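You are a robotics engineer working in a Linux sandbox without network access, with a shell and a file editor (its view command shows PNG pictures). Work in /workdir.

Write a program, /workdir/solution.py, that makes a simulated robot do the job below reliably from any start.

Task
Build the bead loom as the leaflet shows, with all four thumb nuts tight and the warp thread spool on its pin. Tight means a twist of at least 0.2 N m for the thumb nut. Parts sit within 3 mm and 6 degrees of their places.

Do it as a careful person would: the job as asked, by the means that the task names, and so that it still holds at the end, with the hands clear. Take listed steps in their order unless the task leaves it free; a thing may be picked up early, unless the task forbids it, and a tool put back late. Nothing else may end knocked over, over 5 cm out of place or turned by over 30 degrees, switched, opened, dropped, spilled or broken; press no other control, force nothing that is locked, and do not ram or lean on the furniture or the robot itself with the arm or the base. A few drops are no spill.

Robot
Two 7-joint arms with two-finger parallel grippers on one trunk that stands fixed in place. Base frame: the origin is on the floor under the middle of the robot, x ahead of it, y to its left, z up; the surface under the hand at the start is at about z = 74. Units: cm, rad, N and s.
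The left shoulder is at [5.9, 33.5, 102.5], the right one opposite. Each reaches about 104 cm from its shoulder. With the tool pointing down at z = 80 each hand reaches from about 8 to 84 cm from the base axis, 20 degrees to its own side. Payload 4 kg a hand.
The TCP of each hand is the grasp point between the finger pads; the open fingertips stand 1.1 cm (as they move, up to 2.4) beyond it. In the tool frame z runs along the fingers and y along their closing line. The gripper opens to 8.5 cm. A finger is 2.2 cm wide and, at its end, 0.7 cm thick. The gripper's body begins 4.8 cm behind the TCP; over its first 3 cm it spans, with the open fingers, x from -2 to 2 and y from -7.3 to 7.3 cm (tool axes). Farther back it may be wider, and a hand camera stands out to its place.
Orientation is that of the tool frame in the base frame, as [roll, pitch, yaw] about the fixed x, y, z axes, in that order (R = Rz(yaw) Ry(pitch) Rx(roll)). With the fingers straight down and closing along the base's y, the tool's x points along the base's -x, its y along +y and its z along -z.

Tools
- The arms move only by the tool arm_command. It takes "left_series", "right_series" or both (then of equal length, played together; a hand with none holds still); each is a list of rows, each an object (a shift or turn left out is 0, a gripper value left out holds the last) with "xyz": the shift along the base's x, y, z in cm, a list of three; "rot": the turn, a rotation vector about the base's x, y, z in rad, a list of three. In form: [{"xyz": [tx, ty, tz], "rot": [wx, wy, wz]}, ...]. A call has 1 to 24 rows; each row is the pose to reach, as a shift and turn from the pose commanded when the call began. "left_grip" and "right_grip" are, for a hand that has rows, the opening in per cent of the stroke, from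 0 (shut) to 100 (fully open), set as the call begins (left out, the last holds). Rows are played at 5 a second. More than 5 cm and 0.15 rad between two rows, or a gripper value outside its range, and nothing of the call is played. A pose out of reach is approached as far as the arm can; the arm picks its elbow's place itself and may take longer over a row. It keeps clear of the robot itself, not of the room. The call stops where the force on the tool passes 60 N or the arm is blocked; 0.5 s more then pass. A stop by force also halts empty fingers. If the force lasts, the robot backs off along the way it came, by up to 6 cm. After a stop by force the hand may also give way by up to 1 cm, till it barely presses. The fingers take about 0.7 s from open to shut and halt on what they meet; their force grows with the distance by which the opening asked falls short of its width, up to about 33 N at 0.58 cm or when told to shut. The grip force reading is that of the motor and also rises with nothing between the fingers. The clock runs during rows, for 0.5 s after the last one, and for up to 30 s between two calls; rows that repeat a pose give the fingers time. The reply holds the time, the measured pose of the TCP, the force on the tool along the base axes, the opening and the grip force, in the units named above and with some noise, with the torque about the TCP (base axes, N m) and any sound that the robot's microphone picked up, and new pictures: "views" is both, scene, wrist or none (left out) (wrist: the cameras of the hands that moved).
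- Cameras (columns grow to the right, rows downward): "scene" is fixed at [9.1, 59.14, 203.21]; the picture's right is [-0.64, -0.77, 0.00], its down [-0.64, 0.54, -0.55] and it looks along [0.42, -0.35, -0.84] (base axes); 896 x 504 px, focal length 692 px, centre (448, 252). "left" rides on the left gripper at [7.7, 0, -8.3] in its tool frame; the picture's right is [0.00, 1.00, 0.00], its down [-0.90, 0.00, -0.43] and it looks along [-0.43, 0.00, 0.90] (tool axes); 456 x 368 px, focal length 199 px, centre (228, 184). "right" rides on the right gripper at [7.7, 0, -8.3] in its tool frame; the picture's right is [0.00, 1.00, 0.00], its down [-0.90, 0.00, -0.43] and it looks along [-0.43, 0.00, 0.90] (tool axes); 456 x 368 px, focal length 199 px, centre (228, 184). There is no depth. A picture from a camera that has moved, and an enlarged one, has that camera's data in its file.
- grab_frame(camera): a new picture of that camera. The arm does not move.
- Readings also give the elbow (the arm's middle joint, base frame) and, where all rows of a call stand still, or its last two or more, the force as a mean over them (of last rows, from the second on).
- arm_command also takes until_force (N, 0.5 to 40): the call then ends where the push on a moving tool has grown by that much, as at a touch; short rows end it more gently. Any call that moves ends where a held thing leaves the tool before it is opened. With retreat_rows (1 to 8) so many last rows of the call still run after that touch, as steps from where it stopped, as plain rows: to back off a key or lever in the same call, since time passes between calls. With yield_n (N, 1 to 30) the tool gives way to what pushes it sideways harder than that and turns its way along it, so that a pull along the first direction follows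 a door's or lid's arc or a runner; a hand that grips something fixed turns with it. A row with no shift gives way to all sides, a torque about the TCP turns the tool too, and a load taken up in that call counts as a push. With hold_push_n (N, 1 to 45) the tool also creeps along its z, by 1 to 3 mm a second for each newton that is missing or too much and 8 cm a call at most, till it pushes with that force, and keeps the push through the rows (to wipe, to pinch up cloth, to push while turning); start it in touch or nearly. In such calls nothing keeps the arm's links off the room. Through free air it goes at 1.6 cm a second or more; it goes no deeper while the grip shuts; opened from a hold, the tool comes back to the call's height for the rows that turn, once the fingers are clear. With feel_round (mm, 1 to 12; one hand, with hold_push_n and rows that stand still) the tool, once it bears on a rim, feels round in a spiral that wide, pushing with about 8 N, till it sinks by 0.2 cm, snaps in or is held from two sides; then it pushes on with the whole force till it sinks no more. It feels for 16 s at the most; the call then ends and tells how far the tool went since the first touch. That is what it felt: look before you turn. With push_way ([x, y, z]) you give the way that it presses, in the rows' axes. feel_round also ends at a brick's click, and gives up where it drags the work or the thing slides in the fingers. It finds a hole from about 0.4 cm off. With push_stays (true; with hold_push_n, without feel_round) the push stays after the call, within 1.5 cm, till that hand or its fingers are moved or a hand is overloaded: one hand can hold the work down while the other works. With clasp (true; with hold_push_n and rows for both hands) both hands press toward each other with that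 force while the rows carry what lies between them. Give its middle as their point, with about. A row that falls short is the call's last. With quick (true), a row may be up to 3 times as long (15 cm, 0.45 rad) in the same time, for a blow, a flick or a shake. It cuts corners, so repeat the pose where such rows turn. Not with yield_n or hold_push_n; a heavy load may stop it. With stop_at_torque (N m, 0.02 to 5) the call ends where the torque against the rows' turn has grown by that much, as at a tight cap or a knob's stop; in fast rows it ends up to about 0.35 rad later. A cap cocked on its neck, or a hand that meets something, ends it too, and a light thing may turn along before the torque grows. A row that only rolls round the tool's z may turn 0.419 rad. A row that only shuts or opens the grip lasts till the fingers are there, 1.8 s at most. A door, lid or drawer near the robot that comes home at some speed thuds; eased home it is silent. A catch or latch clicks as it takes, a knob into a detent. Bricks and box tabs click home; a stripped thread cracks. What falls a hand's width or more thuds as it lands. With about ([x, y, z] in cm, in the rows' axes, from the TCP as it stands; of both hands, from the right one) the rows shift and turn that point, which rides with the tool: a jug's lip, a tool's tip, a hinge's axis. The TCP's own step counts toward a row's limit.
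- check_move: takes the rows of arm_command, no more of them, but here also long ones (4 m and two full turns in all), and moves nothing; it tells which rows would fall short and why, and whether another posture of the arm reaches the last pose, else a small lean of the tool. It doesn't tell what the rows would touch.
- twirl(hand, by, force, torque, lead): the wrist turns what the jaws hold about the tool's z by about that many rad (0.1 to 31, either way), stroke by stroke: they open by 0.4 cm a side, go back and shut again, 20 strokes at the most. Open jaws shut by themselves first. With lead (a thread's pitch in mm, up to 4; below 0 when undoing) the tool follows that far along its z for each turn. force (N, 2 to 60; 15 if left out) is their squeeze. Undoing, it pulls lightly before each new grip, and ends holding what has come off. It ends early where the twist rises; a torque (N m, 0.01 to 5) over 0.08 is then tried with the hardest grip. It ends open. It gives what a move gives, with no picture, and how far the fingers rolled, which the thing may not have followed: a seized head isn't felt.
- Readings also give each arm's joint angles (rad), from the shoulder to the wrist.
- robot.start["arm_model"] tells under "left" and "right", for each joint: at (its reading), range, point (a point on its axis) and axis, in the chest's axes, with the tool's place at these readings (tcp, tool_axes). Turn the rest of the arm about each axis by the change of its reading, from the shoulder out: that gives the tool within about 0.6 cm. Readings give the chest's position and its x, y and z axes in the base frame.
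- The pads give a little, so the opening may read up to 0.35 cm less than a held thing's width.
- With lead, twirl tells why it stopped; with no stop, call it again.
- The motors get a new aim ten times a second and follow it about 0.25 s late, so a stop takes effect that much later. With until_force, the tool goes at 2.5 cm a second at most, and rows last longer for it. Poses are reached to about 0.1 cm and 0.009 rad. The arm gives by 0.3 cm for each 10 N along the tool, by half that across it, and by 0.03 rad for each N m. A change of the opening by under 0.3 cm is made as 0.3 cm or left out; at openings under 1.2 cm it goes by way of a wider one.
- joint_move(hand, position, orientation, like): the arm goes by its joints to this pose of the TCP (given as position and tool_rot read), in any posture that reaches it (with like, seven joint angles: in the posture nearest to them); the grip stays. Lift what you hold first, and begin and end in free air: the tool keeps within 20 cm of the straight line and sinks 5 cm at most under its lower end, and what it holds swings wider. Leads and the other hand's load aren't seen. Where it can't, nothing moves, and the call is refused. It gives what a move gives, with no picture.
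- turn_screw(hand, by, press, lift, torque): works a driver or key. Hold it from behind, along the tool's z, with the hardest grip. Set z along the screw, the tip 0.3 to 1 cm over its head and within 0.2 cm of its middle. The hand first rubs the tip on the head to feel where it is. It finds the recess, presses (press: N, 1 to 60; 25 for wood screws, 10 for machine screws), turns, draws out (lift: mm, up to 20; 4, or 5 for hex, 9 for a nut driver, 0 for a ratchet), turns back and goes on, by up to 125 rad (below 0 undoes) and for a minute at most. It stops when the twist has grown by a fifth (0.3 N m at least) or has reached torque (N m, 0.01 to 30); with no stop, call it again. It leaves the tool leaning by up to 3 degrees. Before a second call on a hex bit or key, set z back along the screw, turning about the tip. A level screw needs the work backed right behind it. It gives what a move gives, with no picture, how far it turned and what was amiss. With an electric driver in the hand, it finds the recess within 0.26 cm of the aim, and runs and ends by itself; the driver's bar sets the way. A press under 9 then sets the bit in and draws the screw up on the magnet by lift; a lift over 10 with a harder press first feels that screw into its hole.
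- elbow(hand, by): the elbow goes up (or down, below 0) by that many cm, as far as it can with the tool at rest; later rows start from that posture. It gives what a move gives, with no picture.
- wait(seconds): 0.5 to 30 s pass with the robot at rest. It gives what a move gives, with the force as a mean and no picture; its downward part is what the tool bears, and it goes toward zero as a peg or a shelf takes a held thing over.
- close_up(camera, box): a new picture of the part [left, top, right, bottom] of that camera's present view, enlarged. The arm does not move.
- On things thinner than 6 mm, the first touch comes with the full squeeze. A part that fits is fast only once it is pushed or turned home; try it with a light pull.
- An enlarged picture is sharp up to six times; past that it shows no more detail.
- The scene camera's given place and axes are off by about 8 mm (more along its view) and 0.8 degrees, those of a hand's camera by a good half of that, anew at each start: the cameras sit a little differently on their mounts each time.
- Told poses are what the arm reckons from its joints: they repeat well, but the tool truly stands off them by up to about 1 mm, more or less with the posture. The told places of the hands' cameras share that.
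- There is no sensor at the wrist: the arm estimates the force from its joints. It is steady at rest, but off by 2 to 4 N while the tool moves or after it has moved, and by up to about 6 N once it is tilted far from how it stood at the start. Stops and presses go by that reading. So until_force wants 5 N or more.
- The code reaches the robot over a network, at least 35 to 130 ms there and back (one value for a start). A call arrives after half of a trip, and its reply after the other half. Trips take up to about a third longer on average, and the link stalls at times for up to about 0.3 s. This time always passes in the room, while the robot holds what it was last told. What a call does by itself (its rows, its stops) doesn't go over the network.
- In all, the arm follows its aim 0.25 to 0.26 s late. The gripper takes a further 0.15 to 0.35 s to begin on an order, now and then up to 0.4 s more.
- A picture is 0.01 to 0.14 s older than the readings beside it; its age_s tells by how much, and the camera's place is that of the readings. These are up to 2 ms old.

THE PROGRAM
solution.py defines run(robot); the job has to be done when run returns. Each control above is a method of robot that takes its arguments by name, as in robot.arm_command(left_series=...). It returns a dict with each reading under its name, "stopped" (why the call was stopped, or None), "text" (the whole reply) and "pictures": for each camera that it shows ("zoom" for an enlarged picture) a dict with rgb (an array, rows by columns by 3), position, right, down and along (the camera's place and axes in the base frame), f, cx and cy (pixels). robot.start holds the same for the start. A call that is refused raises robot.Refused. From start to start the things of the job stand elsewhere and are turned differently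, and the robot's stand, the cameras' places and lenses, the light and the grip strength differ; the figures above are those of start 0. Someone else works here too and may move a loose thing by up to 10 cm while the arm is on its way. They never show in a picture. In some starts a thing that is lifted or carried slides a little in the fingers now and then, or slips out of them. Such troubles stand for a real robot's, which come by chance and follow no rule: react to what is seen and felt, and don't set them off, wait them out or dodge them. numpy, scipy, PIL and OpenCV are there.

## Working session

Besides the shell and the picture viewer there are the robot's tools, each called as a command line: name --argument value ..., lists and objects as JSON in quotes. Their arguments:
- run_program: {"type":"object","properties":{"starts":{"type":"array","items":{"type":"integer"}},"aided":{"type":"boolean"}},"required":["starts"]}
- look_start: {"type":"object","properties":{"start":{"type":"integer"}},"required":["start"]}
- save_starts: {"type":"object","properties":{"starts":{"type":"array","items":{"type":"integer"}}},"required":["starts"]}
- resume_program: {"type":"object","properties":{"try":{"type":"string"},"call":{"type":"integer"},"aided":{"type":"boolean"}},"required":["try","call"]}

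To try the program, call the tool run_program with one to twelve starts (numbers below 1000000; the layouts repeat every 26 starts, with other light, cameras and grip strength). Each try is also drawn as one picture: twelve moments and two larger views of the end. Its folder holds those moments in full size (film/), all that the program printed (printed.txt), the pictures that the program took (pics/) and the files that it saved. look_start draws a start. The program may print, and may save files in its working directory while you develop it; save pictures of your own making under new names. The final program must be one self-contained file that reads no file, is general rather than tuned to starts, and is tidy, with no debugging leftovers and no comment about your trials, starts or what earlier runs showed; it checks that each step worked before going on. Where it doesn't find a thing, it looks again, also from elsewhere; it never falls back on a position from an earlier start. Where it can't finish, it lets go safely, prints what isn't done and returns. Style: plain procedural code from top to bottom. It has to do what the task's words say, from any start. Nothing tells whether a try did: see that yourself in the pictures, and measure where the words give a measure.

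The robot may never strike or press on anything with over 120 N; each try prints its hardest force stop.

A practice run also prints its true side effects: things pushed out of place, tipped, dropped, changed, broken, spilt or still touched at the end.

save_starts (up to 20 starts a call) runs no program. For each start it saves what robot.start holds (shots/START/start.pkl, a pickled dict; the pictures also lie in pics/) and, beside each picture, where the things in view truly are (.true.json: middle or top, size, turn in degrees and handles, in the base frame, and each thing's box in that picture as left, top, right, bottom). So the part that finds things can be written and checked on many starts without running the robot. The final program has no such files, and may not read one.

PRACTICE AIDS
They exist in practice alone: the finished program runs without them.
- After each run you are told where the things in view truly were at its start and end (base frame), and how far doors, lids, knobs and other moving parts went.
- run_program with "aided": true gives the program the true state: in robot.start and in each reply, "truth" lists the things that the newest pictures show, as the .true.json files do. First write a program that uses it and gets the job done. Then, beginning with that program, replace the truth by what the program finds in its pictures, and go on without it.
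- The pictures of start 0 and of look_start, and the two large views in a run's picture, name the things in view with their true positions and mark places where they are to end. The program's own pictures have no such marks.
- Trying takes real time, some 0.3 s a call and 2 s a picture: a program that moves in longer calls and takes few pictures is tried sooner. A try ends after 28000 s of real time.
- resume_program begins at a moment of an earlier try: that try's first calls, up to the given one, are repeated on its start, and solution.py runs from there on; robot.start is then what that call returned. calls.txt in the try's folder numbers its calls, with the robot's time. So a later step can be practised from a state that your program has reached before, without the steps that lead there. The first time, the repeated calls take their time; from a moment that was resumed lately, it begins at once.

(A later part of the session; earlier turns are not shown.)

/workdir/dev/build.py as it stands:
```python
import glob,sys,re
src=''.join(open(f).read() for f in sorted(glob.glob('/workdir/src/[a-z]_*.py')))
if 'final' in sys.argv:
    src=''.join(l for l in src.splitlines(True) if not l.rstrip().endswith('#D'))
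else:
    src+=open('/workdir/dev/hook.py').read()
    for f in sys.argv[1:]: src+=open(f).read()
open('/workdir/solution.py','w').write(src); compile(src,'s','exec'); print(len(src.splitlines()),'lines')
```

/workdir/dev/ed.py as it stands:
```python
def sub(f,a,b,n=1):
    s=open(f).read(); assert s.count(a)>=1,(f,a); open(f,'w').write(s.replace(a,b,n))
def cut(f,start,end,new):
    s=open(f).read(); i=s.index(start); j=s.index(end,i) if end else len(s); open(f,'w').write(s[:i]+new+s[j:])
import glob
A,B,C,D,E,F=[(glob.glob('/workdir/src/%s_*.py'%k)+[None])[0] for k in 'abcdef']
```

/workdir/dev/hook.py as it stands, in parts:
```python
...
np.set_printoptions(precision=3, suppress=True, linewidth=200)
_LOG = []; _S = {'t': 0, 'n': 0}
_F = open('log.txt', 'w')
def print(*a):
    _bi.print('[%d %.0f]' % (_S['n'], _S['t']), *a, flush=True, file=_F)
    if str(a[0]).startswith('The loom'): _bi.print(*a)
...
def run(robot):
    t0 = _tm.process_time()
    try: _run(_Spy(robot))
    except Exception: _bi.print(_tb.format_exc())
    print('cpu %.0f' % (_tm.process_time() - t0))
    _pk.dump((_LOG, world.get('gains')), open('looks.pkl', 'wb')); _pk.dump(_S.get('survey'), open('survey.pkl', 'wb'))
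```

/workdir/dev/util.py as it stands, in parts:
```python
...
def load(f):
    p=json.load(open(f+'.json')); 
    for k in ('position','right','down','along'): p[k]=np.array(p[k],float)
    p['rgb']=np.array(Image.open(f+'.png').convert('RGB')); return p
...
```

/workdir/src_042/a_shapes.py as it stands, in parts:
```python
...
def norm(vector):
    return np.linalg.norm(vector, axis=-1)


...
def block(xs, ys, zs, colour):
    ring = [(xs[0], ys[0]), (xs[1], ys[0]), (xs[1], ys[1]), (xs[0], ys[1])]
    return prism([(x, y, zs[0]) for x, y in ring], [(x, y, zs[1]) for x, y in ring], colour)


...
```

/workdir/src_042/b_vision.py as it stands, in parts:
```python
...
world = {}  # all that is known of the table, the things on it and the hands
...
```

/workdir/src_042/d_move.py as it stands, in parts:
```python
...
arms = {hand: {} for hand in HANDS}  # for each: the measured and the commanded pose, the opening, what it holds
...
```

```bash
cd /workdir && sed -n 120,214p src/a_shapes.py; ls runs | tail -70 | tr '\n' ' '
```

```text
    return {"solids": solids, "edges": np.vstack([edges, rims]), "corners": corners, "centre": centre,
            "radius": norm(corners - centre).max(), "is_rim": np.arange(len(edges) + len(rims)) >= len(edges)}


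# The loom's frame: the origin is on the table amid the studs, x runs along the base, away from the pin.
STUD = 4.5
BASE_TOP = 1.8
STUD_TOP = 7.8
PIN_X = -18.0
PIN_TOP = 6.0
BRIDGE_X = 9.2
ROLLER_X = 12.5
STUDS = [(x, y) for y in (-STUD, STUD) for x in (-STUD, STUD)]

# A part's frame: x runs along it, the origin is amid its underside (on the axis of a roller).
SHAPES = {
    "base": make_shape(
        [block((-21.1, 15.4), (-6.6, 6.6), (0.35, 1.75), BROWN),
         post(PIN_X, 0, (1.75, 5.5), (0.6, 0.6), YELLOW), post(PIN_X, 0, (5.5, PIN_TOP), (0.6, 0.42), YELLOW)]
        + [post(x, y, (1.75, STUD_TOP), (0.3, 0.3), GREY, 12) for x, y in STUDS]),
    "stud": make_shape([post(0, 0, (0, STUD_TOP), (0.3, 0.3), GREY, 12)]),
    "side": make_shape(
        [block((-14.5, 14.5), (-0.8, 0.8), (0, 2.75), YELLOW), block((-8.4, 8.4), (-0.8, 0.8), (2.75, 4), YELLOW)]
        + [block((s * a, s * b), (-0.8, 0.8), (2.75, z), YELLOW)
           for s in (-1, 1) for a, b, z in ((10.0, 12.0, 4), (12.0, 13.0, 3.12), (13.0, 14.5, 4))],
        [point for x in (-STUD, STUD) for point in rim(x, 0, 4, 0.35, YELLOW) + rim(x, 0, 0, 0.35, YELLOW, -1)]),
    "rail": make_shape(
        [block((-14.5, 14.5), (-0.8, 0.8), (0, 1.2), TEAL)],
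        [point for x in (-STUD, STUD) for point in rim(x, 0, 1.2, 0.35, TEAL) + rim(x, 0, 0, 0.35, TEAL, -1)]),
    "roller": make_shape(
        [shaft((-3.5, 3.5), (1.2, 1.2), YELLOW), shaft((-5.6, 5.6), (0.4, 0.4), GREY, 8)]
        + [shaft((s * 5.6, s * 6.9), (1.28, 1.28), TEAL) for s in (-1, 1)]),
    "bridge": make_shape(
        [block((-5.3, 5.3), (-0.7, 0.7), (0.05, 1.1), BROWN), block((-3.5, 3.5), (-0.7, 0.7), (1.1, 2.8), BROWN),
         block((-3.2, 3.2), (-0.3, 0.3), (2.8, 3.4), GREY)]),
    "nut": make_shape(
        [post(0, 0, (0, 0.55), (0.85, 0.85), YELLOW), post(0, 0, (0.55, 1.5), (1.27, 1.27), YELLOW),
         post(0, 0, (1.5, 1.6), (1.27, 1.2), YELLOW)]),
    "spool": make_shape(
        [post(0, 0, (0, 0.75), (1.85, 1.55), YELLOW), post(0, 0, (0.75, 4.1), (1.56, 1.6), RED),
         post(0, 0, (4.1, 4.6), (1.6, 1.05), RED), post(0, 0, (4.6, 5.0), (1.04, 1.04), YELLOW)]),
    # Its origin is amid the lower edge of the sheet, and x points to its back.
    "leaflet": make_shape([prism(*[[(0, y, 0), (15.3, y, 26.6), (19.7, y, 0)] for y in (-21, 21)], GREY)]),
}


def make_thing(kind, pose, lie=0):
    """lie is the angle by which the thing has fallen over, about its own x axis; score is how well it has shown."""
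    return {"kind": kind, "shape": SHAPES[kind], "pose": pose, "lie": lie, "score": 1}


def joined(things):
    """These things as one, in the frame of the first."""
    frame = inverse(things[0]["pose"])
    solids = [prism(*np.split(apply(frame @ thing["pose"], solid["corners"]), 2), solid["colour"])
              for thing in things for solid in thing["shape"]["solids"]]
    return dict(things[0], shape=make_shape(solids))


def centre_of(thing):
    return apply(thing["pose"], thing["shape"]["centre"])


def without(things, *left_out):
    return [thing for thing in things if not any(thing is other for other in left_out)]


def tip_reach(width):
    """How far the fingertips stand beyond the TCP at this opening."""
    return 2.39 - 5.7 + np.sqrt(5.7 ** 2 - (width / 2 - 0.65) ** 2)


@lru_cache(maxsize=None)
def hand_shape(width):
    """The fingers, the gripper's body, its camera and the wrist, in the tool frame."""
    half, tip = width / 2, tip_reach(width)

    def section(x, inner, outer, z, side):
        return [(-x, side * inner, z), (x, side * inner, z), (x, side * outer, z), (-x, side * outer, z)]

    solids = [block((-2, 2), (-4, 4), (-7.8, -5.2), HAND), post(0, 0, (-30, -7.8), (4.6, 3.9), HAND, 12),
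              block((-5.8, -3), (-1.8, 1.8), (-12.5, -7), HAND), block((6, 10.5), (-1.8, 1.8), (-12, -7.2), HAND)]
    for s in (-1, 1):
        finger = [section(x, half, half + thickness, tip - back, s)
                  for x, thickness, back in ((0.7, 0.75, 0), (1.1, 0.8, 0.5), (1.1, 1.5, 1.8), (1.2, 1.6, 3.8))]
        solids += [prism(first, second, HAND) for first, second in zip(finger, finger[1:])]
        solids.append(prism(section(1.95, half + 0.3, half + 3.1, tip - 3.8, s),
                            section(1.95, 0.7, 6.1 + 0.14 * width, -7.5, s), HAND))
    return make_shape(solids)


def hand_at(tool, width):
    return {"kind": "hand", "shape": hand_shape(round(float(width), 1)), "pose": tool}


031_start1021 031_start1022 031_start1023 031_start1024 031_start1025 031_start1026 031_start1027 031_start1028 031_start25 032_start1016 032_start1028 032_start1029 032_start1030 032_start1031 032_start1032 032_start1033 032_start1034 032_start1035 032_start1036 032_start1037 032_start1038 033_start1029 033_start1039 033_start1040 033_start1041 033_start1042 033_start1043 033_start1044 033_start1045 033_start1046 033_start1047 033_start1048 033_start1049 034_start2002 034_start2003 034_start2004 034_start2005 034_start2006 034_start2007 034_start2008 034_start2009 034_start2010 034_start2011 034_start2012 034_start2013 040_start2007 040_start4009 040_start4020 040_start4021 040_start4025 040_start4032 040_start4060 040_start4065 040_start4075 040_start4087 040_start4092 040_start4094 041_start4065 042_start2014 042_start2015 042_start2016 042_start2017 042_start2018 042_start2019 042_start2020 042_start2021 042_start2022 042_start2023 042_start2024 042_start2025 
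```

```bash
cd /workdir && python3 - <<'EOF'
import pickle,glob
f=sorted(glob.glob('runs/040*/looks.pkl'))
print(len(f), len(glob.glob('runs/*/looks.pkl')))
L,_=pickle.load(open(f[0],'rb'))
for t in L[-1]['truth']: print(t)
EOF
```

```text
12 125
{'name': 'loom base', 'centre': [65.2, 8.8, 77.9], 'size': [36.5, 13.2, 7.8], 'yaw': -87.0, 'tilt': 0, 'foot_top_z': [74.0, 81.8]}
{'name': 'loom side', 'centre': [60.7, 11.3, 77.8], 'size': [29.0, 1.6, 4.0], 'yaw': -87.0, 'tilt': 0, 'foot_top_z': [75.8, 79.8]}
{'name': 'loom top rail', 'centre': [69.6, 11.8, 80.4], 'size': [29.0, 1.6, 1.2], 'yaw': 93.0, 'tilt': 0, 'foot_top_z': [79.8, 81.0]}
{'name': 'warp roller', 'centre': [65.9, -1.0, 79.3], 'size': [2.6, 13.8, 2.6], 'yaw': 93.0, 'tilt': 9, 'foot_top_z': [77.8, 80.8]}
{'name': 'spring bridge', 'centre': [65.7, 2.3, 80.3], 'size': [1.4, 10.6, 3.5], 'yaw': 93.0, 'tilt': 0, 'foot_top_z': [78.6, 82.1]}
{'name': 'loom side', 'centre': [69.6, 11.8, 77.8], 'size': [29.0, 1.6, 4.0], 'yaw': -87.0, 'tilt': 0, 'foot_top_z': [75.8, 79.8]}
{'name': 'loom top rail', 'centre': [60.7, 11.2, 80.4], 'size': [29.0, 1.6, 1.2], 'yaw': -87.0, 'tilt': 0, 'foot_top_z': [79.8, 81.0]}
{'name': 'warp roller', 'centre': [64.5, 24.0, 79.3], 'size': [2.6, 13.8, 2.6], 'yaw': -87.0, 'tilt': 9, 'foot_top_z': [77.8, 80.8]}
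{'name': 'spring bridge', 'centre': [64.7, 20.7, 80.3], 'size': [1.4, 10.6, 3.5], 'yaw': -87.0, 'tilt': 0, 'foot_top_z': [78.6, 82.1]}
{'name': 'warp thread spool', 'centre': [66.1, -6.4, 78.4], 'size': [3.7, 3.7, 5.2], 'yaw': 61.0, 'tilt': 0, 'foot_top_z': [75.8, 81.0]}
{'name': 'thumb nut', 'centre': [60.4, 15.8, 81.8], 'size': [2.6, 2.6, 1.6], 'yaw': 18.0, 'tilt': 0, 'foot_top_z': [81.0, 82.6]}
{'name': 'thumb nut', 'centre': [60.8, 6.8, 81.8], 'size': [2.6, 2.6, 1.6], 'yaw': 37.0, 'tilt': 0, 'foot_top_z': [81.0, 82.6]}
{'name': 'thumb nut', 'centre': [69.4, 16.2, 81.8], 'size': [2.6, 2.6, 1.6], 'yaw': -74.0, 'tilt': 0, 'foot_top_z': [81.0, 82.6]}
{'name': 'thumb nut', 'centre': [69.8, 7.3, 81.8], 'size': [2.6, 2.6, 1.6], 'yaw': 74.0, 'tilt': 0, 'foot_top_z': [81.0, 82.6]}
{'name': 'loom leaflet', 'centre': [97.3, 10.9, 87.3], 'size': [42.0, 19.3, 26.5], 'yaw': -95.0, 'tilt': 0, 'foot_top_z': [74.0, 100.5]}
```

```bash
cd /workdir && cat > dev/tol2.py <<'EOF'
import pickle,glob,sys,numpy as np
np.set_printoptions(precision=2,suppress=True,linewidth=200)
rows=[]
for f in sorted(sum([glob.glob('runs/%s*/looks.pkl'%a) for a in sys.argv[1:]],[])):
    L,_=pickle.load(open(f,'rb'))
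    T=None
    for l in L[::-1][:8]:
        t=l['truth'] or []
        if sum(x['name']=='thumb nut' and x['centre'][2]>81 for x in t)==4 and sum('roller' in x['name'] for x in t)==2 and sum('side' in x['name'] for x in t)==2 and sum('bridge' in x['name'] for x in t)==2 and any('base' in x['name'] for x in t): T=t;break
    if T is None: continue
    P=lambda n:np.array([x['centre'][:2] for x in T if n in x['name']])
    nuts=P('nut'); c=nuts.mean(0); d=nuts-c
    a=np.angle(np.sum(((d[:,0]+1j*d[:,1])*np.exp(-1j*np.pi/4))**4))/4
    by=np.radians([x['yaw'] for x in T if 'base' in x['name']][0]); a+=np.pi/2*np.round((by-a)/(np.pi/2)); a=0.6*a+0.4*by
    R=np.array([[np.cos(a),-np.sin(a)],[np.sin(a),np.cos(a)]])
    q=lambda n:(P(n)-c)@R
    r=q('roller'); r=r[r[:,0].argsort()]-[(-12.5,0),(12.5,0)]
    b=q('bridge'); b=b[b[:,0].argsort()]-[(-9.2,0),(9.2,0)]
    s=q('side'); s=s[s[:,1].argsort()]-[(0,-4.5),(0,4.5)]
    rows.append(np.r_[r.ravel(),b.ravel(),s.ravel(),np.sin(a)]*10)
    if max(np.linalg.norm(r,axis=1).max(),np.linalg.norm(b,axis=1).max())>0.21: print(f,rows[-1])
rows=np.array(rows); print(len(rows)); print('mean',rows.mean(0)); print('sd',rows.std(0)); print('max',abs(rows).max(0))
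for s in (-1,1): print(s, rows[rows[:,-1]*s>0].mean(0))
print(np.sort(np.hypot(rows[:,[0,2]],rows[:,[1,3]]).ravel())[::-1][:30])
EOF
python3 dev/tol2.py 029 031 032 033 040
```

```text
runs/029_start1002/looks.pkl [-0.62  2.55 -0.04  2.5   0.44  2.23 -0.17  1.76 -0.5   0.93 -0.36  1.13 -9.98]
runs/029_start1010/looks.pkl [ 1.22 -1.79  0.56 -2.31  1.33 -0.59  0.55 -1.52  0.08  0.43 -0.03  0.57  9.99]
runs/029_start1011/looks.pkl [-1.01  2.13 -1.36  2.71 -0.88  1.59 -1.34  1.25 -0.18  0.36 -0.89  0.56 -9.97]
runs/029_start1013/looks.pkl [-0.42 -0.52 -0.91 -2.56 -0.36 -0.67 -1.03 -1.41 -0.7  -0.61 -0.74 -0.47 -9.98]
runs/029_start1014/looks.pkl [-0.51  1.76 -0.35  2.27 -0.5   1.64 -0.4   1.39 -0.01  0.47  0.05  0.52 -9.99]
runs/029_start1017/looks.pkl [ 0.35  2.27  0.51  1.76  0.4   1.39  0.5   1.64  0.01  0.47  0.95  0.56 -9.99]
runs/029_start1018/looks.pkl [-0.22  2.6  -0.65  0.83  0.13  1.1  -0.78  0.34 -0.57  0.44  0.02  0.   -9.94]
runs/029_start122/looks.pkl [ -0.97   2.56  -0.92   2.48  -0.98   1.89  -0.94   2.15  -0.89   1.01  -1.07   1.03 -10.  ]
runs/031_start1016/looks.pkl [-0.61  1.24 -0.49  1.73 -0.57  0.36 -0.54  2.61 -0.99  0.44 -0.05  0.52 -9.99]
runs/031_start1022/looks.pkl [-1.49  1.27 -1.57  2.62 -1.25  1.32 -0.93  1.45 -0.97  1.05 -1.33  0.73 -9.93]
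runs/031_start1024/looks.pkl [  0.02   2.5   -0.93   2.02  -0.98   1.8   -0.94   1.75   0.03   0.74  -0.99   0.78 -10.  ]
runs/031_start1026/looks.pkl [-0.16 -1.84 -0.99 -2.12 -0.1  -1.07 -1.01 -1.89 -0.7  -0.51 -0.34 -0.46 -9.99]
runs/032_start1030/looks.pkl [-0.68 -2.77 -0.52 -2.69 -0.63 -1.95 -1.5  -1.48 -0.15 -1.27 -0.94 -1.19  9.99]
runs/032_start1031/looks.pkl [-0.71  2.11 -0.65  2.15 -0.33  1.91 -0.19  1.21 -0.36  1.02 -0.47  0.13 -9.88]
runs/032_start1032/looks.pkl [ -0.97   2.64  -0.98   0.39  -1.     1.08  -0.99  -0.05  -0.76   0.51  -0.23   0.51 -10.  ]
runs/032_start1036/looks.pkl [-1.18 -1.88 -0.98 -2.04 -1.17 -2.22 -0.99 -1.7  -0.87 -1.   -1.21 -0.91  9.99]
runs/033_start1029/looks.pkl [-0.34 -1.21 -1.73  1.22 -0.83  0.6  -1.47  0.38 -0.36  0.37 -0.97  0.84 -9.71]
runs/033_start1040/looks.pkl [ -0.99   1.56  -0.9    3.48  -1.     0.89  -0.94   2.15  -0.89   1.01  -0.07   1.01 -10.  ]
runs/033_start1041/looks.pkl [-1.46  2.43 -1.88  2.35 -1.33  1.67 -1.87  1.11 -1.01  0.83 -1.12  1.03 -9.98]
runs/033_start1042/looks.pkl [ 0.16 -1.16 -0.7   2.13  0.16 -0.53 -0.66  0.5  -0.53 -0.08 -0.97  0.01 -9.99]
runs/033_start1043/looks.pkl [-0.64  1.32 -0.51  2.64 -0.62  1.55 -1.49  1.37 -0.86  0.94 -1.18 -0.01 -9.99]
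runs/033_start1047/looks.pkl [-0.97  1.97 -0.66  0.79 -0.74  1.29 -1.03  0.47 -0.49 -1.14 -0.71 -0.21  9.9 ]
runs/033_start1048/looks.pkl [-0.48  2.76 -1.42  0.3  -0.5   1.64 -0.43  0.39 -1.01  0.51  0.05  0.52 -9.99]
runs/033_start1049/looks.pkl [ -0.29   1.58  -1.26   1.4   -1.28   1.07  -1.27   1.89  -0.57   0.49  -0.95   0.49 -10.  ]
runs/040_start4020/looks.pkl [-1.14 -0.88 -0.98 -2.04 -1.09 -0.22 -0.99 -1.7  -0.83 -0.   -0.17  0.04  9.99]
runs/040_start4021/looks.pkl [-0.28  2.36 -0.06  1.75 -0.89  2.1  -0.43  2.17 -0.23  0.45 -0.59  0.7  -9.87]
runs/040_start4025/looks.pkl [-1.86 -1.32 -1.18 -1.97 -1.34 -0.6  -1.14 -0.77 -1.03  0.02 -1.16 -0.42  9.61]
runs/040_start4032/looks.pkl [-2.24  1.95 -1.95  1.86 -1.13  0.57 -1.96  1.29 -0.9   0.91 -1.19  1.   -9.99]
runs/040_start4065/looks.pkl [ 12.42 -19.79  -2.38  62.53  10.16  -8.09  -0.12  50.83  19.5   23.18  -9.43  18.55 -10.  ]
runs/040_start4087/looks.pkl [ 0.88  2.42  1.25 -0.56  0.94  2.18  1.19 -0.32  0.01  0.9   1.12  1.03 -9.98]
runs/040_start4094/looks.pkl [-0.58 -0.24 -1.49 -1.69 -0.57 -0.36 -1.47 -0.57 -1.01  0.51  0.05  0.52 -9.99]
56
mean [-0.3   0.26 -0.7   1.63 -0.23  0.41 -0.65  1.31 -0.15  0.72 -0.65  0.56 -6.78]
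sd [1.85 3.08 0.68 8.36 1.53 1.53 0.66 6.77 2.68 3.08 1.3  2.51 7.29]
max [12.42 19.79  2.38 62.53 10.16  8.09  1.96 50.83 19.5  23.18  9.43 18.55 10.  ]
-1 [-0.21  0.52 -0.71  2.23 -0.19  0.59 -0.63  1.75 -0.08  0.93 -0.64  0.77 -9.97]
1 [-0.75 -1.1  -0.63 -1.49 -0.48 -0.53 -0.76 -0.96 -0.54 -0.41 -0.69 -0.54  9.88]
[62.57 23.36  3.6   3.05  3.03  3.01  2.97  2.85  2.83  2.81  2.8   2.74  2.74  2.72  2.69  2.69  2.65  2.63  2.61  2.58  2.5   2.5   2.38  2.38  2.35  2.34  2.3   2.3   2.29  2.28]
```

```bash
cd /workdir && cat > dev/tol3.py <<'EOF'
import pickle,glob,sys,numpy as np,collections
np.set_printoptions(precision=2,suppress=True,linewidth=200)
S=collections.defaultdict(list)
for f in sorted(sum([glob.glob('runs/%s*/looks.pkl'%a) for a in sys.argv[1:]],[])):
    if '4065' in f: continue
    L,_=pickle.load(open(f,'rb'))
    seen={}
    for l in L:
        t=l['truth'] or []
        B=[x for x in t if 'base' in x['name']]
        if not B or l['held']: continue
        B=B[0]; a=np.radians(B['yaw']); R=np.array([[np.cos(a),-np.sin(a)],[np.sin(a),np.cos(a)]])
        sg=-np.sign(np.sin(a))
        # my estimate of the loom
        est=l['things'][0][1]; ec=(est@np.array([-2.85,0,0,1]))[:2]
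        seen['est',l['nfit'],0]=((ec-B['centre'][:2])@R)*(1,sg)*10
        for name,z,ref in (('side',77.8,(2.85,4.5)),('roller',79.3,(12.5,0)),('bridge',80.3,(9.2,0)),('rail',80.4,(2.85,4.5)),('nut',81.8,(4.5,4.5)),('spool',78.4,0)):
            for x in t:
                if name in x['name'] and abs(x['centre'][2]-z)<0.15:
                    q=(np.array(x['centre'][:2])-B['centre'][:2])@R-(2.85,0)
                    if name in('side','rail'): k=np.sign(q[1]); e=q-(0,4.5*k); k=k*sg
                    elif name=='nut': k=0; e=q-4.5*np.sign(q)
                    elif name=='spool': k=0; e=q-(-18,0)
                    else: k=np.sign(q[0]); e=q-(ref[0]*k,0)
                    if abs(e).max()<0.6: seen[name,l['nfit'],k]=e*(1,sg)*10
    for (n,st,k),e in seen.items(): S[n,st].append(e)
for k in sorted(S): v=np.array(S[k]); print(k,len(v),'mean',v.mean(0),'sd',v.std(0))
EOF
python3 dev/tol3.py 029 031 032 033 040
```

```text
('est', 0) 59 mean [0.47 0.21] sd [0.73 0.56]
('est', 1) 59 mean [0.53 0.37] sd [0.81 0.73]
('est', 2) 59 mean [0.32 0.25] sd [0.74 0.73]
('est', 3) 59 mean [0.17 0.33] sd [0.75 0.74]
('est', 4) 59 mean [0.39 0.35] sd [0.84 0.76]
('est', 5) 59 mean [0.55 0.41] sd [0.88 0.72]
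('est', 6) 59 mean [0.67 0.17] sd [0.81 0.71]
('est', 7) 59 mean [0.62 0.52] sd [0.9  0.79]
('est', 8) 59 mean [ 0.77 -0.25] sd [0.89 0.74]
('est', 9) 59 mean [ 0.75 -0.22] sd [0.7  0.58]
('est', 10) 58 mean [0.77 1.22] sd [0.65 0.84]
('est', 11) 58 mean [0.82 0.85] sd [0.69 0.63]
('est', 12) 55 mean [0.24 0.25] sd [0.84 0.72]
('est', 13) 55 mean [0.22 0.23] sd [0.85 0.73]
```

```bash
cd /workdir && python3 - <<'EOF'
import pickle,glob
L,_=pickle.load(open('runs/040_start4032/looks.pkl','rb'))
for l in L[-3:]:
    print(l['things'][0][1], l['nfit'])
    print([(t['name'],t['centre'],t['yaw']) for t in l['truth']])
EOF
```

```text
[[ 4.44647456e-02 -9.99010934e-01  2.01089944e-04  6.46423203e+01]
 [ 9.99010940e-01  4.44647100e-02 -1.78422727e-04  9.07879487e+00]
 [ 1.69304849e-04  2.08824575e-04  9.99999964e-01  7.39999886e+01]
 [ 0.00000000e+00  0.00000000e+00  0.00000000e+00  1.00000000e+00]] 13
[('loom base', [64.5, 6.3, 77.9], -93.0), ('loom side', [69.2, 8.9, 77.8], -92.0), ('loom top rail', [69.1, 8.9, 80.4], -92.0), ('warp roller', [64.2, -3.3, 79.3], 87.0), ('spring bridge', [64.3, 0.0, 80.3], -93.0), ('loom side', [60.2, 9.3, 77.8], 87.0), ('loom top rail', [60.2, 9.3, 80.4], 87.0), ('warp roller', [65.4, 21.7, 79.3], -93.0), ('spring bridge', [65.1, 18.3, 80.3], -93.0), ('warp thread spool', [63.9, -8.9, 78.4], 124.0), ('thumb nut', [59.9, 4.7, 81.8], -24.0), ('thumb nut', [69.3, 13.3, 81.8], -156.0), ('thumb nut', [68.9, 4.3, 81.8], 9.0), ('thumb nut', [60.3, 13.7, 81.8], 158.0), ('loom leaflet', [100.1, 1.5, 87.3], -95.0)]
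[[ 4.44647456e-02 -9.99010934e-01  2.01089944e-04  6.46423203e+01]
 [ 9.99010940e-01  4.44647100e-02 -1.78422727e-04  9.07879487e+00]
 [ 1.69304849e-04  2.08824575e-04  9.99999964e-01  7.39999886e+01]
 [ 0.00000000e+00  0.00000000e+00  0.00000000e+00  1.00000000e+00]] 13
[('loom base', [64.5, 6.3, 77.9], -93.0), ('loom side', [69.2, 8.9, 77.8], -92.0), ('loom top rail', [69.1, 8.9, 80.4], -92.0), ('warp roller', [64.2, -3.3, 79.3], 87.0), ('spring bridge', [64.3, 0.0, 80.3], -93.0), ('loom side', [60.2, 9.3, 77.8], 87.0), ('loom top rail', [60.2, 9.3, 80.4], 87.0), ('warp roller', [65.4, 21.7, 79.3], -93.0), ('spring bridge', [65.1, 18.3, 80.3], -93.0), ('warp thread spool', [63.9, -8.9, 78.4], 124.0), ('thumb nut', [59.9, 4.7, 81.8], -24.0), ('thumb nut', [69.3, 13.3, 81.8], -156.0), ('thumb nut', [68.9, 4.3, 81.8], 9.0), ('thumb nut', [60.3, 13.7, 81.8], 158.0), ('loom leaflet', [100.1, 1.5, 87.3], -95.0)]
[[ 4.44647456e-02 -9.99010934e-01  2.01089944e-04  6.46423203e+01]
 [ 9.99010940e-01  4.44647100e-02 -1.78422727e-04  9.07879487e+00]
 [ 1.69304849e-04  2.08824575e-04  9.99999964e-01  7.39999886e+01]
 [ 0.00000000e+00  0.00000000e+00  0.00000000e+00  1.00000000e+00]] 13
[('loom base', [64.5, 6.3, 77.9], -93.0), ('loom side', [69.2, 8.9, 77.8], -92.0), ('loom top rail', [69.1, 8.9, 80.4], -92.0), ('warp roller', [64.2, -3.3, 79.3], 87.0), ('spring bridge', [64.3, 0.0, 80.3], -93.0), ('loom side', [60.2, 9.3, 77.8], 87.0), ('loom top rail', [60.2, 9.3, 80.4], 87.0), ('warp roller', [65.4, 21.7, 79.3], -93.0), ('spring bridge', [65.1, 18.3, 80.3], -93.0), ('warp thread spool', [63.9, -8.9, 78.4], 124.0), ('thumb nut', [59.9, 4.7, 81.8], -24.0), ('thumb nut', [69.3, 13.3, 81.8], -156.0), ('thumb nut', [68.9, 4.3, 81.8], 9.0), ('thumb nut', [60.3, 13.7, 81.8], 158.0), ('loom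 leaflet', [100.1, 1.5, 87.3], -95.0)]
```

```bash
cd /workdir && sed -i "s/a=np.radians(B\['yaw'\]);/a=np.radians(B['yaw'])+np.pi;/" dev/tol3.py && python3 dev/tol3.py 029 031 032 033 040
```

```text
('bridge', 4) 59 mean [-0.4   0.79] sd [0.76 1.03]
('bridge', 5) 118 mean [-0.49  0.65] sd [0.74 0.92]
('bridge', 6) 118 mean [-0.5  0.4] sd [0.74 0.88]
('bridge', 7) 118 mean [-0.51  0.5 ] sd [0.74 0.77]
('bridge', 8) 118 mean [-0.44  0.56] sd [0.74 0.91]
('bridge', 9) 118 mean [-0.44  0.74] sd [0.7  0.98]
('bridge', 10) 116 mean [-0.47  0.81] sd [0.68 0.99]
('bridge', 11) 116 mean [-0.47  0.78] sd [0.76 1.03]
('bridge', 12) 110 mean [-0.45  0.76] sd [0.76 1.04]
('bridge', 13) 110 mean [-0.45  0.76] sd [0.76 1.04]
('est', 0) 59 mean [-0.47  0.21] sd [0.73 0.56]
('est', 1) 59 mean [-0.53  0.37] sd [0.81 0.73]
('est', 2) 59 mean [-0.32  0.25] sd [0.74 0.73]
('est', 3) 59 mean [-0.17  0.33] sd [0.75 0.74]
('est', 4) 59 mean [-0.39  0.35] sd [0.84 0.76]
('est', 5) 59 mean [-0.55  0.41] sd [0.88 0.72]
('est', 6) 59 mean [-0.67  0.17] sd [0.81 0.71]
('est', 7) 59 mean [-0.62  0.52] sd [0.9  0.79]
('est', 8) 59 mean [-0.77 -0.25] sd [0.89 0.74]
('est', 9) 59 mean [-0.75 -0.22] sd [0.7  0.58]
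('est', 10) 58 mean [-0.77  1.22] sd [0.65 0.84]
('est', 11) 58 mean [-0.82  0.85] sd [0.69 0.63]
('est', 12) 55 mean [-0.24  0.25] sd [0.84 0.72]
('est', 13) 55 mean [-0.22  0.23] sd [0.85 0.73]
('nut', 8) 59 mean [-1.01 -0.02] sd [0.42 0.43]
('nut', 9) 59 mean [-0.96  0.05] sd [0.46 0.44]
('nut', 10) 58 mean [-0.95  0.08] sd [0.46 0.44]
('nut', 11) 58 mean [-1.02  0.08] sd [0.51 0.5 ]
('nut', 12) 55 mean [-1.03  0.06] sd [0.52 0.5 ]
('nut', 13) 55 mean [-1.03  0.06] sd [0.52 0.5 ]
('rail', 6) 59 mean [-0.76  0.35] sd [0.71 0.62]
('rail', 7) 118 mean [-0.71  0.4 ] sd [0.7 0.6]
('rail', 8) 118 mean [-0.72  0.38] sd [0.69 0.53]
('rail', 9) 118 mean [-0.76  0.43] sd [0.68 0.54]
('rail', 10) 116 mean [-0.7   0.47] sd [0.61 0.54]
('rail', 11) 116 mean [-0.68  0.44] sd [0.69 0.6 ]
('rail', 12) 110 mean [-0.67  0.41] sd [0.69 0.6 ]
('rail', 13) 110 mean [-0.67  0.41] sd [0.69 0.6 ]
('roller', 2) 59 mean [-0.5   0.96] sd [0.62 1.11]
('roller', 3) 118 mean [-0.48  0.84] sd [0.61 1.03]
('roller', 4) 118 mean [-0.49  0.83] sd [0.63 1.02]
('roller', 5) 118 mean [-0.54  0.83] sd [0.66 1.01]
('roller', 6) 118 mean [-0.55  0.83] sd [0.65 1.03]
('roller', 7) 118 mean [-0.56  0.8 ] sd [0.65 0.98]
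('roller', 8) 118 mean [-0.46  0.87] sd [0.71 1.08]
('roller', 9) 118 mean [-0.53  1.06] sd [0.75 1.16]
('roller', 10) 116 mean [-0.5  1.1] sd [0.69 1.25]
('roller', 11) 116 mean [-0.41  1.04] sd [0.75 1.43]
('roller', 12) 110 mean [-0.39  1.02] sd [0.75 1.42]
('roller', 13) 110 mean [-0.39  1.02] sd [0.75 1.42]
('side', 0) 59 mean [-0.51  0.51] sd [0.7  0.64]
('side', 1) 118 mean [-0.61  0.46] sd [0.66 0.58]
('side', 2) 118 mean [-0.53  0.47] sd [0.57 0.57]
('side', 3) 118 mean [-0.43  0.49] sd [0.52 0.56]
('side', 4) 118 mean [-0.47  0.49] sd [0.54 0.56]
('side', 5) 118 mean [-0.52  0.48] sd [0.58 0.57]
('side', 6) 118 mean [-0.53  0.48] sd [0.57 0.56]
('side', 7) 118 mean [-0.51  0.49] sd [0.56 0.56]
('side', 8) 118 mean [-0.52  0.41] sd [0.57 0.53]
('side', 9) 118 mean [-0.55  0.42] sd [0.63 0.52]
('side', 10) 116 mean [-0.54  0.5 ] sd [0.53 0.5 ]
('side', 11) 116 mean [-0.5   0.48] sd [0.58 0.62]
('side', 12) 110 mean [-0.49  0.46] sd [0.59 0.63]
('side', 13) 110 mean [-0.49  0.46] sd [0.59 0.63]
('spool', 12) 55 mean [-0.37  0.21] sd [0.62 0.88]
('spool', 13) 55 mean [-0.37  0.21] sd [0.62 0.88]
```

```bash
cd /workdir && cat > dev/tol4.py <<'EOF'
import pickle,glob,sys,numpy as np,collections
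np.set_printoptions(precision=1,suppress=True,linewidth=220)
S=collections.defaultdict(list); V='-v' in sys.argv
for f in sorted(sum([glob.glob('runs/%s*/looks.pkl'%a) for a in sys.argv[1:]],[])):
    if '40_start4065' in f: continue
    L,_=pickle.load(open(f,'rb'))
    seen=collections.defaultdict(list)
    for l in L:
        t=l['truth'] or []
        B=[x for x in t if 'base' in x['name']]
        if not B or l['held']: continue
        B=B[0]; a=np.radians(B['yaw'])+np.pi
        est=l['things'][0][1]; d=(np.arctan2(est[1,0],est[0,0])-a+np.pi)%(2*np.pi)-np.pi
        if abs(d)>0.012: continue
        a+=np.clip(d,-0.0087,0.0087)
        R=np.array([[np.cos(a),-np.sin(a)],[np.sin(a),np.cos(a)]]); sg=-np.sign(np.sin(a))
        for name,z,ref in (('side',77.8,0),('roller',79.3,12.5),('bridge',80.3,9.2),('rail',80.4,0),('spool',78.4,0),('nut',81.8,0)):
            for x in t:
                if name in x['name'] and abs(x['centre'][2]-z)<0.15:
                    q=(np.array(x['centre'][:2])-B['centre'][:2])@R-(2.75,0)
                    if name in('side','rail'): k=np.sign(q[1]); e=q-(0,4.5*k); k=k*sg
                    elif name=='spool': k=0; e=q-(-18,0)
                    elif name=='nut': k=0; e=q-4.5*np.sign(q)
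                    else: k=np.sign(q[0]); e=q-(ref*k,0)
                    if abs(e).max()<0.6: seen[name,l['nfit'],k].append(e*(1,sg)*10)
    seen={k:np.mean(v,0) for k,v in seen.items()}
    for (n,st,k),e in seen.items(): S[n,st].append(e)
    if V:
        g=lambda n,k,sts:np.array([seen.get((n,s,k),[np.nan]*2)[1] for s in sts])
        print(f[5:18],'roller',g('roller',1,(4,6,8,9,10,11,12,13)),g('roller',-1,(4,6,8,9,10,11,12,13)),'sides',g('side',1,(2,8,13)),g('side',-1,(2,8,13)))
np.set_printoptions(precision=2)
for k in sorted(S):
    if k[1] in (2,4,6,8,10,13): v=np.array(S[k]); print(k,len(v),'mean',v.mean(0),'sd',v.std(0),'max %.1f'%np.linalg.norm(v,axis=1).max(), '>2.5: %d'%(np.linalg.norm(v,axis=1)>2.5).sum())
EOF
python3 dev/tol4.py 029 031 032 033 040 -v
```

```text
029_start1002 roller [1.7 1.8 1.6 2.8 2.9 2.2 2.  2.5] [0.8 0.8 2.1 2.8 2.6 2.5 2.7 2.3] sides [0.9 0.4 1. ] [0.7 0.7 0.8]
029_start1005 roller [ 1.1  0.9  1.2  1.4  1.4  0.1 -0.7 -0.8] [ 0.6  0.7  0.6  0.7  0.1 -0.8 -0.8 -0.7] sides [0.5 0.6 1.4] [0.1 0.7 1. ]
029_start1010 roller [0.  0.1 0.2 0.4 1.1 2.3 2.5 2.4] [ 0.1  0.1 -0.4 -1.1  0.1  1.5  1.9  1.9] sides [-0.5 -0.3 -0.3] [-0.6 -0.5 -0.4]
029_start1011 roller [2.  2.  2.4 0.9 1.4 3.7 2.6 2.5] [2.  2.  0.8 1.5 1.5 2.2 3.2 3.2] sides [1.  1.1 1. ] [1.  1.1 0.8]
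029_start1012 roller [1.2 1.2 0.6 0.6 1.1 0.8 nan nan] [ 0.5  0.5  0.6  0.3 -0.   1.1  nan  nan] sides [0.8 0.8 nan] [0.8 0.3 nan]
029_start1013 roller [-0.5 -0.7 -1.2 -0.8 -1.  -0.7 -1.2 -1.2] [-1.2 -1.1 -0.6 -0.7 -1.  -2.  -2.2 -2.2] sides [-0.8 -0.8 -0.6] [-0.  -0.  -0.8]
029_start1014 roller [0.9 0.9 0.6 1.7 2.8 2.4 2.4 2.7] [0.9 0.9 1.6 2.1 1.8 1.9 2.6 2.4] sides [-0.1 -0.1  1. ] [-0.1 -0.2  1. ]
029_start1015 roller [-0.1  0.6  1.2  1.9  1.9  2.3  1.9  2. ] [0.8 0.4 0.2 0.2 0.2 0.1 0.8 0.7] sides [0.5 0.6 0.5] [-0.6 -0.1  0.3]
029_start1016 roller [1.4 1.3 1.4 1.3 nan nan nan nan] [2.3 1.6 1.5 1.6 nan nan nan nan] sides [0.9 1.  nan] [0.9 1.  nan]
029_start1017 roller [1.8 1.9 1.8 1.6 1.6 1.9 1.5 1.3] [1.4 1.3 1.3 1.5 1.2 1.  1.6 1.7] sides [0.1 0.1 0. ] [ 0.   1.  -0.1]
029_start1018 roller [1.3 1.5 1.9 1.8 2.2 2.2 2.3 2.3] [0.7 0.5 0.5 1.3 1.5 1.2 1.5 1.5] sides [-0.8  0.2  0.2] [0.7 0.2 0.6]
029_start122/ roller [2.1 1.7 0.9 1.2 1.6 1.4 2.6 3. ] [0.  0.8 1.5 1.  1.6 2.6 3.4 3.1] sides [0.5 0.5 1.6] [0.5 0.4 1.5]
031_start1013 roller [-0.4 -0.4 -0.4  0.6  0.7  0.7  0.2  0.3] [-0.4 -0.4  0.1 -0.1 -0.1 -0.6 -0.7 -0.8] sides [ 0.2  0.2 -0.6] [0.1 0.  0.2]
031_start1016 roller [1.6 0.9 1.1 0.9 1.2 1.6 1.2 1.4] [2.4 2.3 0.8 0.9 1.5 1.3 1.1 0.9] sides [0.  0.7 0.2] [1.  0.7 0.1]
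031_start1020 roller [-0.9 -0.4 -1.1 -0.9 -0.3 -0.2 -0.   0.1] [1.  0.7 0.8 0.6 0.2 0.  1.  1. ] sides [ 0.2 -0.3  0.1] [-0.5 -0.5 -0.1]
031_start1021 roller [0.6 0.7 0.2 0.8 0.2 0.7 1.3 0.8] [2.5 2.4 1.3 1.6 2.2 1.7 1.8 2.1] sides [0.4 0.4 0.4] [0.6 1.  1.5]
031_start1022 roller [0.8 0.9 0.8 1.3 2.3 1.7 1.5 1.7] [0.2 0.2 0.8 1.8 2.3 2.7 2.5 2.4] sides [0.8 0.8 0.8] [0.2 0.1 1.1]
031_start1023 roller [ 0.4  0.5  0.3 -0.2 -1.3  0.3  0.2  0.1] [1.5 1.8 1.9 1.3 0.9 0.6 1.5 1.6] sides [0.9 0.9 0.8] [0.9 0.9 0.8]
031_start1024 roller [1.2 1.3 1.3 2.5 2.3 1.6 2.5 2.5] [1.  0.9 0.9 2.2 2.2 1.7 1.8 1.8] sides [0.6 0.6 0.7] [0.6 0.6 0.6]
031_start1025 roller [1.  1.  0.9 0.5 0.2 1.6 1.7 1.9] [1.1 1.2 1.2 1.4 0.7 1.  1.  0.9] sides [1.1 1.1 0.9] [1.  1.  0.9]
031_start1026 roller [ 0.5  0.6  0.5  0.4  1.  -0.3 -2.7 -2.8] [ 0.5  0.4  0.5  0.1 -0.5 -0.8 -2.4 -2.3] sides [-0.  0. -1.] [-0.  -0.  -1.1]
031_start1027 roller [1.1 1.1 1.3 1.  1.6 1.2 0.6 0.9] [0.4 0.4 0.2 0.4 0.7 0.7 0.7 0.5] sides [-0.2 -0.2 -0.2] [-0.3  0.2  0.7]
031_start1028 roller [-0.7 -0.7 -0.2  0.6 -0.4 -0.5  0.   0.4] [ 0.1  0.1  0.  -0.5  0.1  0.2 -0.1 -0.3] sides [-0.5 -0.7 -0.4] [-0.4  0.1  0.5]
031_start25/l roller [-0.3 -0.2  0.   0.4  0.3  0.6  0.8  0.8] [0.5 0.4 0.6 0.7 0.3 0.4 0.3 0.3] sides [-0.8 -0.3 -0.2] [ 0.  -0.   0.4]
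032_start1016 roller [-0.3 -0.2  0.6  0.4  0.1  0.2  0.7  1. ] [1.9 0.9 0.7 1.7 1.6 1.5 2.  1.9] sides [-0.1 -0.   1. ] [ 0.8  0.9 -0.2]
032_start1028 roller [-0.7 -0.6 -0.6  nan  0.1 -0.2  0.4  1.1] [2.  2.  2.  nan 2.2 2.4 2.  1.6] sides [-0.2  0.3  1. ] [0.7 0.6 1.8]
032_start1029 roller [-0.3 -0.6 -0.1  0.2  0.3  0.9  nan  nan] [-0.1  0.1  0.5  0.7  0.8  1.   nan  nan] sides [0.1 1.1 nan] [0.6 0.6 nan]
032_start1030 roller [2.4 2.3 2.4 2.4 2.3 2.5 2.1 2. ] [2.5 2.6 2.6 2.5 2.6 2.5 2.7 2.8] sides [1.  1.  0.9] [0.9 0.9 0.9]
032_start1031 roller [1.2 1.  0.4 0.6 1.5 2.2 1.8 2.1] [1.2 1.4 0.8 0.9 1.7 1.7 2.1 1.9] sides [ 1.1  0.6 -0. ] [1.  0.5 0.9]
032_start1032 roller [1.5 1.2 0.7 1.2 1.5 1.3 2.1 2.1] [0.4 0.6 0.6 0.8 0.9 0.7 0.7 0.7] sides [0.5 0.4 0.4] [0.5 0.4 0.4]
032_start1033 roller [-0.   0.   0.2  0.1 -0.  -0.8 -0.6 -0.3] [ 0.4  0.4  1.1  1.5 -0.2 -1.1 -1.2 -1.3] sides [0.3 0.3 0.2] [-0.   0.5  0. ]
032_start1034 roller [0.4 0.8 1.3 1.3 1.5 1.5 1.6 1.5] [ 0.3  0.7  1.   0.2 -0.4  0.5  0.1  0.1] sides [-0.1  0.9  0.8] [-0.2 -0.2  0.8]
032_start1035 roller [1.4 1.4 1.3 1.7 1.7 2.1 1.8 1.6] [-0.   0.  -0.  -0.4 -0.3  0.4  0.5  0.6] sides [0.8 0.6 0.6] [0.4 0.5 0.7]
032_start1036 roller [1.1 1.3 1.  1.4 1.8 2.1 1.6 1.8] [1.  0.9 1.1 0.9 1.7 2.1 2.1 1.9] sides [0.6 0.6 0.9] [0.5 0.5 0.8]
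032_start1037 roller [ 1.2  1.5  1.6  0.6  0.2 -1.6 -1.6 -1.7] [ 1.5  1.3  1.8  2.6  0.1 -1.2 -1.2 -1.2] sides [0.8 0.9 0.1] [0.9 0.9 0.1]
032_start1038 roller [0.7 0.7 0.7 0.7 1.2 1.2 0.4 0.5] [ 0.8  0.8  0.3 -0.1  0.4  0.1  0.6  0.6] sides [ 0.8  0.3 -0.5] [0.8 0.3 0.5]
033_start1029 roller [-0.4 -0.6  0.2 -0.5 -0.7 -0.9 -1.  -0.9] [0.7 0.8 0.  0.4 0.3 0.2 0.5 0.4] sides [0.8 0.9 0.6] [0.6 1.  0.1]
033_start1039 roller [ 0.8  0.7  0.3 -0.3 -0.2 -0.   0.5  1.1] [1.6 1.6 1.8 1.4 1.5 1.3 0.7 0.3] sides [-0.8 -0.9 -0.7] [-0.  -0.1  0.1]
033_start1040 roller [1.  1.1 1.6 1.3 1.1 1.8 1.7 1.9] [0.9 0.8 1.3 2.3 2.5 2.6 2.7 2.6] sides [1.  1.  0.7] [0.9 0.9 0.7]
033_start1041 roller [0.6 1.  1.2 1.5 2.  2.1 2.2 2.9] [1.9 1.6 1.8 2.  1.9 2.5 2.8 2.4] sides [0.4 0.9 1.2] [0.3 0.7 1. ]
033_start1042 roller [ 1.   1.1  0.7  0.8 -0.1 -1.3 -0.8 -0.7] [0.7 0.7 1.  1.7 1.7 1.  1.3 1.3] sides [-0.1 -0.1 -0.2] [-0.1 -0.2 -0.3]
033_start1043 roller [-0.3 -0.5 -0.2 -0.2  0.9  1.8  1.6  1.4] [-0.3 -0.2  1.   1.2  1.2  1.8  2.4  2.6] sides [ 0.2  0.1 -0. ] [0.2 0.1 0.9]
033_start1044 roller [2.2 2.  nan 0.9 1.3 1.7 1.1 1.3] [-0.5 -0.4  nan -0.5 -0.7 -1.2 -0.8 -0.9] sides [ 0.7  nan -0.4] [ 0.9  nan -0.2]
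033_start1045 roller [0.6 0.3 0.4 0.9 1.5 1.3 1.4 1.7] [ 0.7  0.4 -0.   0.6  0.9  1.3  0.5  0.3] sides [1.2 0.3 0.1] [ 1.   0.1 -0.1]
033_start1046 roller [ 0.5  0.5  0.5 -0.1  0.2  1.6  1.   0.8] [1.1 1.1 1.6 2.1 1.9 1.3 1.6 1.8] sides [0.9 0.8 1.4] [0.8 0.8 1.2]
033_start1047 roller [ 0.3  0.3  0.6  1.1  0.5 -0.8 -1.5 -2.1] [ 1.8  1.9  1.6  2.   1.7  0.4 -0.4 -0. ] sides [0.6 0.6 1.5] [0.6 0.6 0.5]
033_start1048 roller [0.7 0.7 1.  0.7 2.2 1.8 1.9 2.2] [-0.2 -0.2 -0.1  0.5  0.4  0.9 -0.1 -0.3] sides [ 0.3  0.2 -0. ] [ 0.2  0.1 -0. ]
033_start1049 roller [1.7 1.5 1.3 1.8 3.1 2.8 2.3 2.5] [1.2 1.3 1.5 2.  1.7 1.3 1.  1. ] sides [0.9 0.9 0.7] [0.9 0.9 0.7]
040_start2007 roller [ 0.9  1.   0.2 -0.   0.   0.8  1.   1.1] [1.4 1.4 1.  0.3 0.4 2.  1.9 1.8] sides [1.3 0.7 0.5] [1.  0.5 1.4]
040_start4009 roller [0.4 1.1 1.3 1.7 2.  3.  nan nan] [-0.3 -0.2 -0.1  0.1  0.4  0.3  nan  nan] sides [-0.5  0.2  nan] [-0.1  0.   nan]
040_start4020 roller [-0.2 -0.2 -0.5 -0.1  0.9  1.6  1.1  1.4] [-0.7 -0.7 -0.5 -0.8 -0.3  0.7  1.6  1.5] sides [ 0.  0. -0.] [-1.1 -0.6 -0.1]
040_start4021 roller [1.3 1.2 0.6 2.2 2.4 2.3 2.7 2.7] [1.6 1.6 1.9 1.  1.6 2.3 2.3 2.3] sides [1.5 0.9 1.1] [1.3 1.1 0.9]
040_start4025 roller [2.  1.9 1.4 1.7 2.3 2.1 1.  0.5] [1.1 1.2 1.2 1.  1.3 1.3 1.9 2.2] sides [ 0.7  0.2 -0.3] [1.2 0.6 0.1]
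040_start4032 roller [1.3 1.8 1.  0.3 0.9 1.9 2.1 2.1] [2.2 1.6 1.1 0.9 1.3 1.6 1.3 1.3] sides [0.9 0.3 0.8] [0.8 0.3 0.7]
040_start4060 roller [0.9 1.  0.5 1.1 0.8 1.  0.6 0.5] [-0.1 -0.1  0.2 -0.2  0.  -0.1  0.1  0.1] sides [0.5 0.5 0.6] [0.2 0.2 0.2]
040_start4075 roller [ 0.8  0.8  0.8  0.3 -0.   1.6  1.7  2.2] [0.9 1.6 1.1 1.9 2.1 2.  2.  1.7] sides [1.3 0.8 0.6] [1.  1.1 1.2]
040_start4087 roller [2.2 2.  1.3 1.7 1.1 1.6 1.4 1.4] [-0.2 -0.2 -0.2 -0.9 -0.4 -0.3 -0.2 -0.2] sides [ 1.2 -0.1  0.7] [1.  0.2 0.6]
040_start4092 roller [ 0.  -0.2 -0.7 -0.2  0.7  0.2  0.2  0.1] [-0.3 -0.1  0.7  1.2  0.2 -0.1  0.9  1. ] sides [0.3 0.7 1. ] [0.3 0.2 0. ]
040_start4094 roller [ 0.9  1.4  1.2  1.2  1.4  0.5 -1.2 -1.2] [ 0.8  0.5  1.7  2.7  2.3  0.4 -2.  -2. ] sides [-0.1 -0.  -0.1] [-0.1 -0.1 -0.1]
('bridge', 4) 58 mean [0.58 0.56] sd [0.75 0.77] max 2.4 >2.5: 0
('bridge', 6) 118 mean [0.51 0.5 ] sd [0.74 0.74] max 2.4 >2.5: 0
('bridge', 8) 116 mean [0.51 0.47] sd [0.66 0.62] max 2.4 >2.5: 0
('bridge', 10) 116 mean [0.58 0.73] sd [0.62 0.77] max 2.7 >2.5: 4
('bridge', 13) 110 mean [0.55 0.75] sd [0.76 0.97] max 2.8 >2.5: 3
('nut', 8) 56 mean [ 0.06 -0.07] sd [0.43 0.44] max 1.2 >2.5: 0
('nut', 10) 58 mean [ 0.08 -0.01] sd [0.26 0.27] max 0.8 >2.5: 0
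('nut', 13) 55 mean [0.01 0.02] sd [0.32 0.32] max 0.7 >2.5: 0
('rail', 6) 59 mean [0.29 0.32] sd [0.68 0.6 ] max 1.7 >2.5: 0
('rail', 8) 116 mean [0.28 0.36] sd [0.59 0.45] max 1.7 >2.5: 0
('rail', 10) 116 mean [0.3  0.43] sd [0.55 0.46] max 2.0 >2.5: 0
('rail', 13) 110 mean [0.33 0.4 ] sd [0.67 0.58] max 1.9 >2.5: 0
('roller', 2) 59 mean [0.5  0.65] sd [0.63 0.83] max 2.6 >2.5: 2
('roller', 4) 118 mean [0.52 0.79] sd [0.61 0.83] max 2.8 >2.5: 3
('roller', 6) 118 mean [0.45 0.79] sd [0.65 0.79] max 2.7 >2.5: 1
('roller', 8) 116 mean [0.48 0.79] sd [0.61 0.74] max 2.6 >2.5: 1
('roller', 10) 116 mean [0.51 1.  ] sd [0.65 0.97] max 3.2 >2.5: 10
('roller', 13) 110 mean [0.61 1.01] sd [0.75 1.33] max 3.5 >2.5: 22
('side', 2) 118 mean [0.42 0.42] sd [0.58 0.55] max 1.9 >2.5: 0
('side', 4) 118 mean [0.55 0.45] sd [0.5  0.55] max 1.9 >2.5: 0
('side', 6) 118 mean [0.48 0.45] sd [0.55 0.54] max 1.8 >2.5: 0
('side', 8) 116 mean [0.49 0.4 ] sd [0.44 0.46] max 1.6 >2.5: 0
('side', 10) 116 mean [0.49 0.43] sd [0.45 0.43] max 2.0 >2.5: 0
('side', 13) 110 mean [0.51 0.45] sd [0.56 0.6 ] max 1.9 >2.5: 0
('spool', 13) 55 mean [0.63 0.27] sd [0.62 0.68] max 2.0 >2.5: 0
```

```bash
cd /workdir && cat > /tmp/e2.py <<'EOF'
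exec(open('/workdir/dev/ed.py').read())
sub(A, "block((-21.1, 15.4), (-6.6, 6.6)", "block((-21.0, 15.5), (-6.6, 6.6)")
EOF
python3 /tmp/e2.py && python3 - <<'EOF'
s=open('/workdir/dev/hook.py').read()
if '_TR' not in s:
    s=s.replace("_LOG = [];","_LOG = []; _TR = [];")
    s=s.replace("            snd = [","            _TR.append((_S['n'], k, [f.name for f in _tb.extract_stack()[-9:-1]], len(world.get('fitted', [])), [(t['name'], t['centre'], t['yaw'], t['tilt']) for t in r.get('truth') or []], {h: (a.get('tool'), a.get('force')) for h, a in arms.items()}))\n            snd = [")
    s=s.replace("    _pk.dump((_LOG,","    _pk.dump(_TR, open('trace.pkl', 'wb'))\n    _pk.dump((_LOG,")
    open('/workdir/dev/hook.py','w').write(s)
EOF
python3 dev/build.py; grep -n "21\.1\|15\.4\|2\.85" src/*.py
```

```text
2073 lines
```

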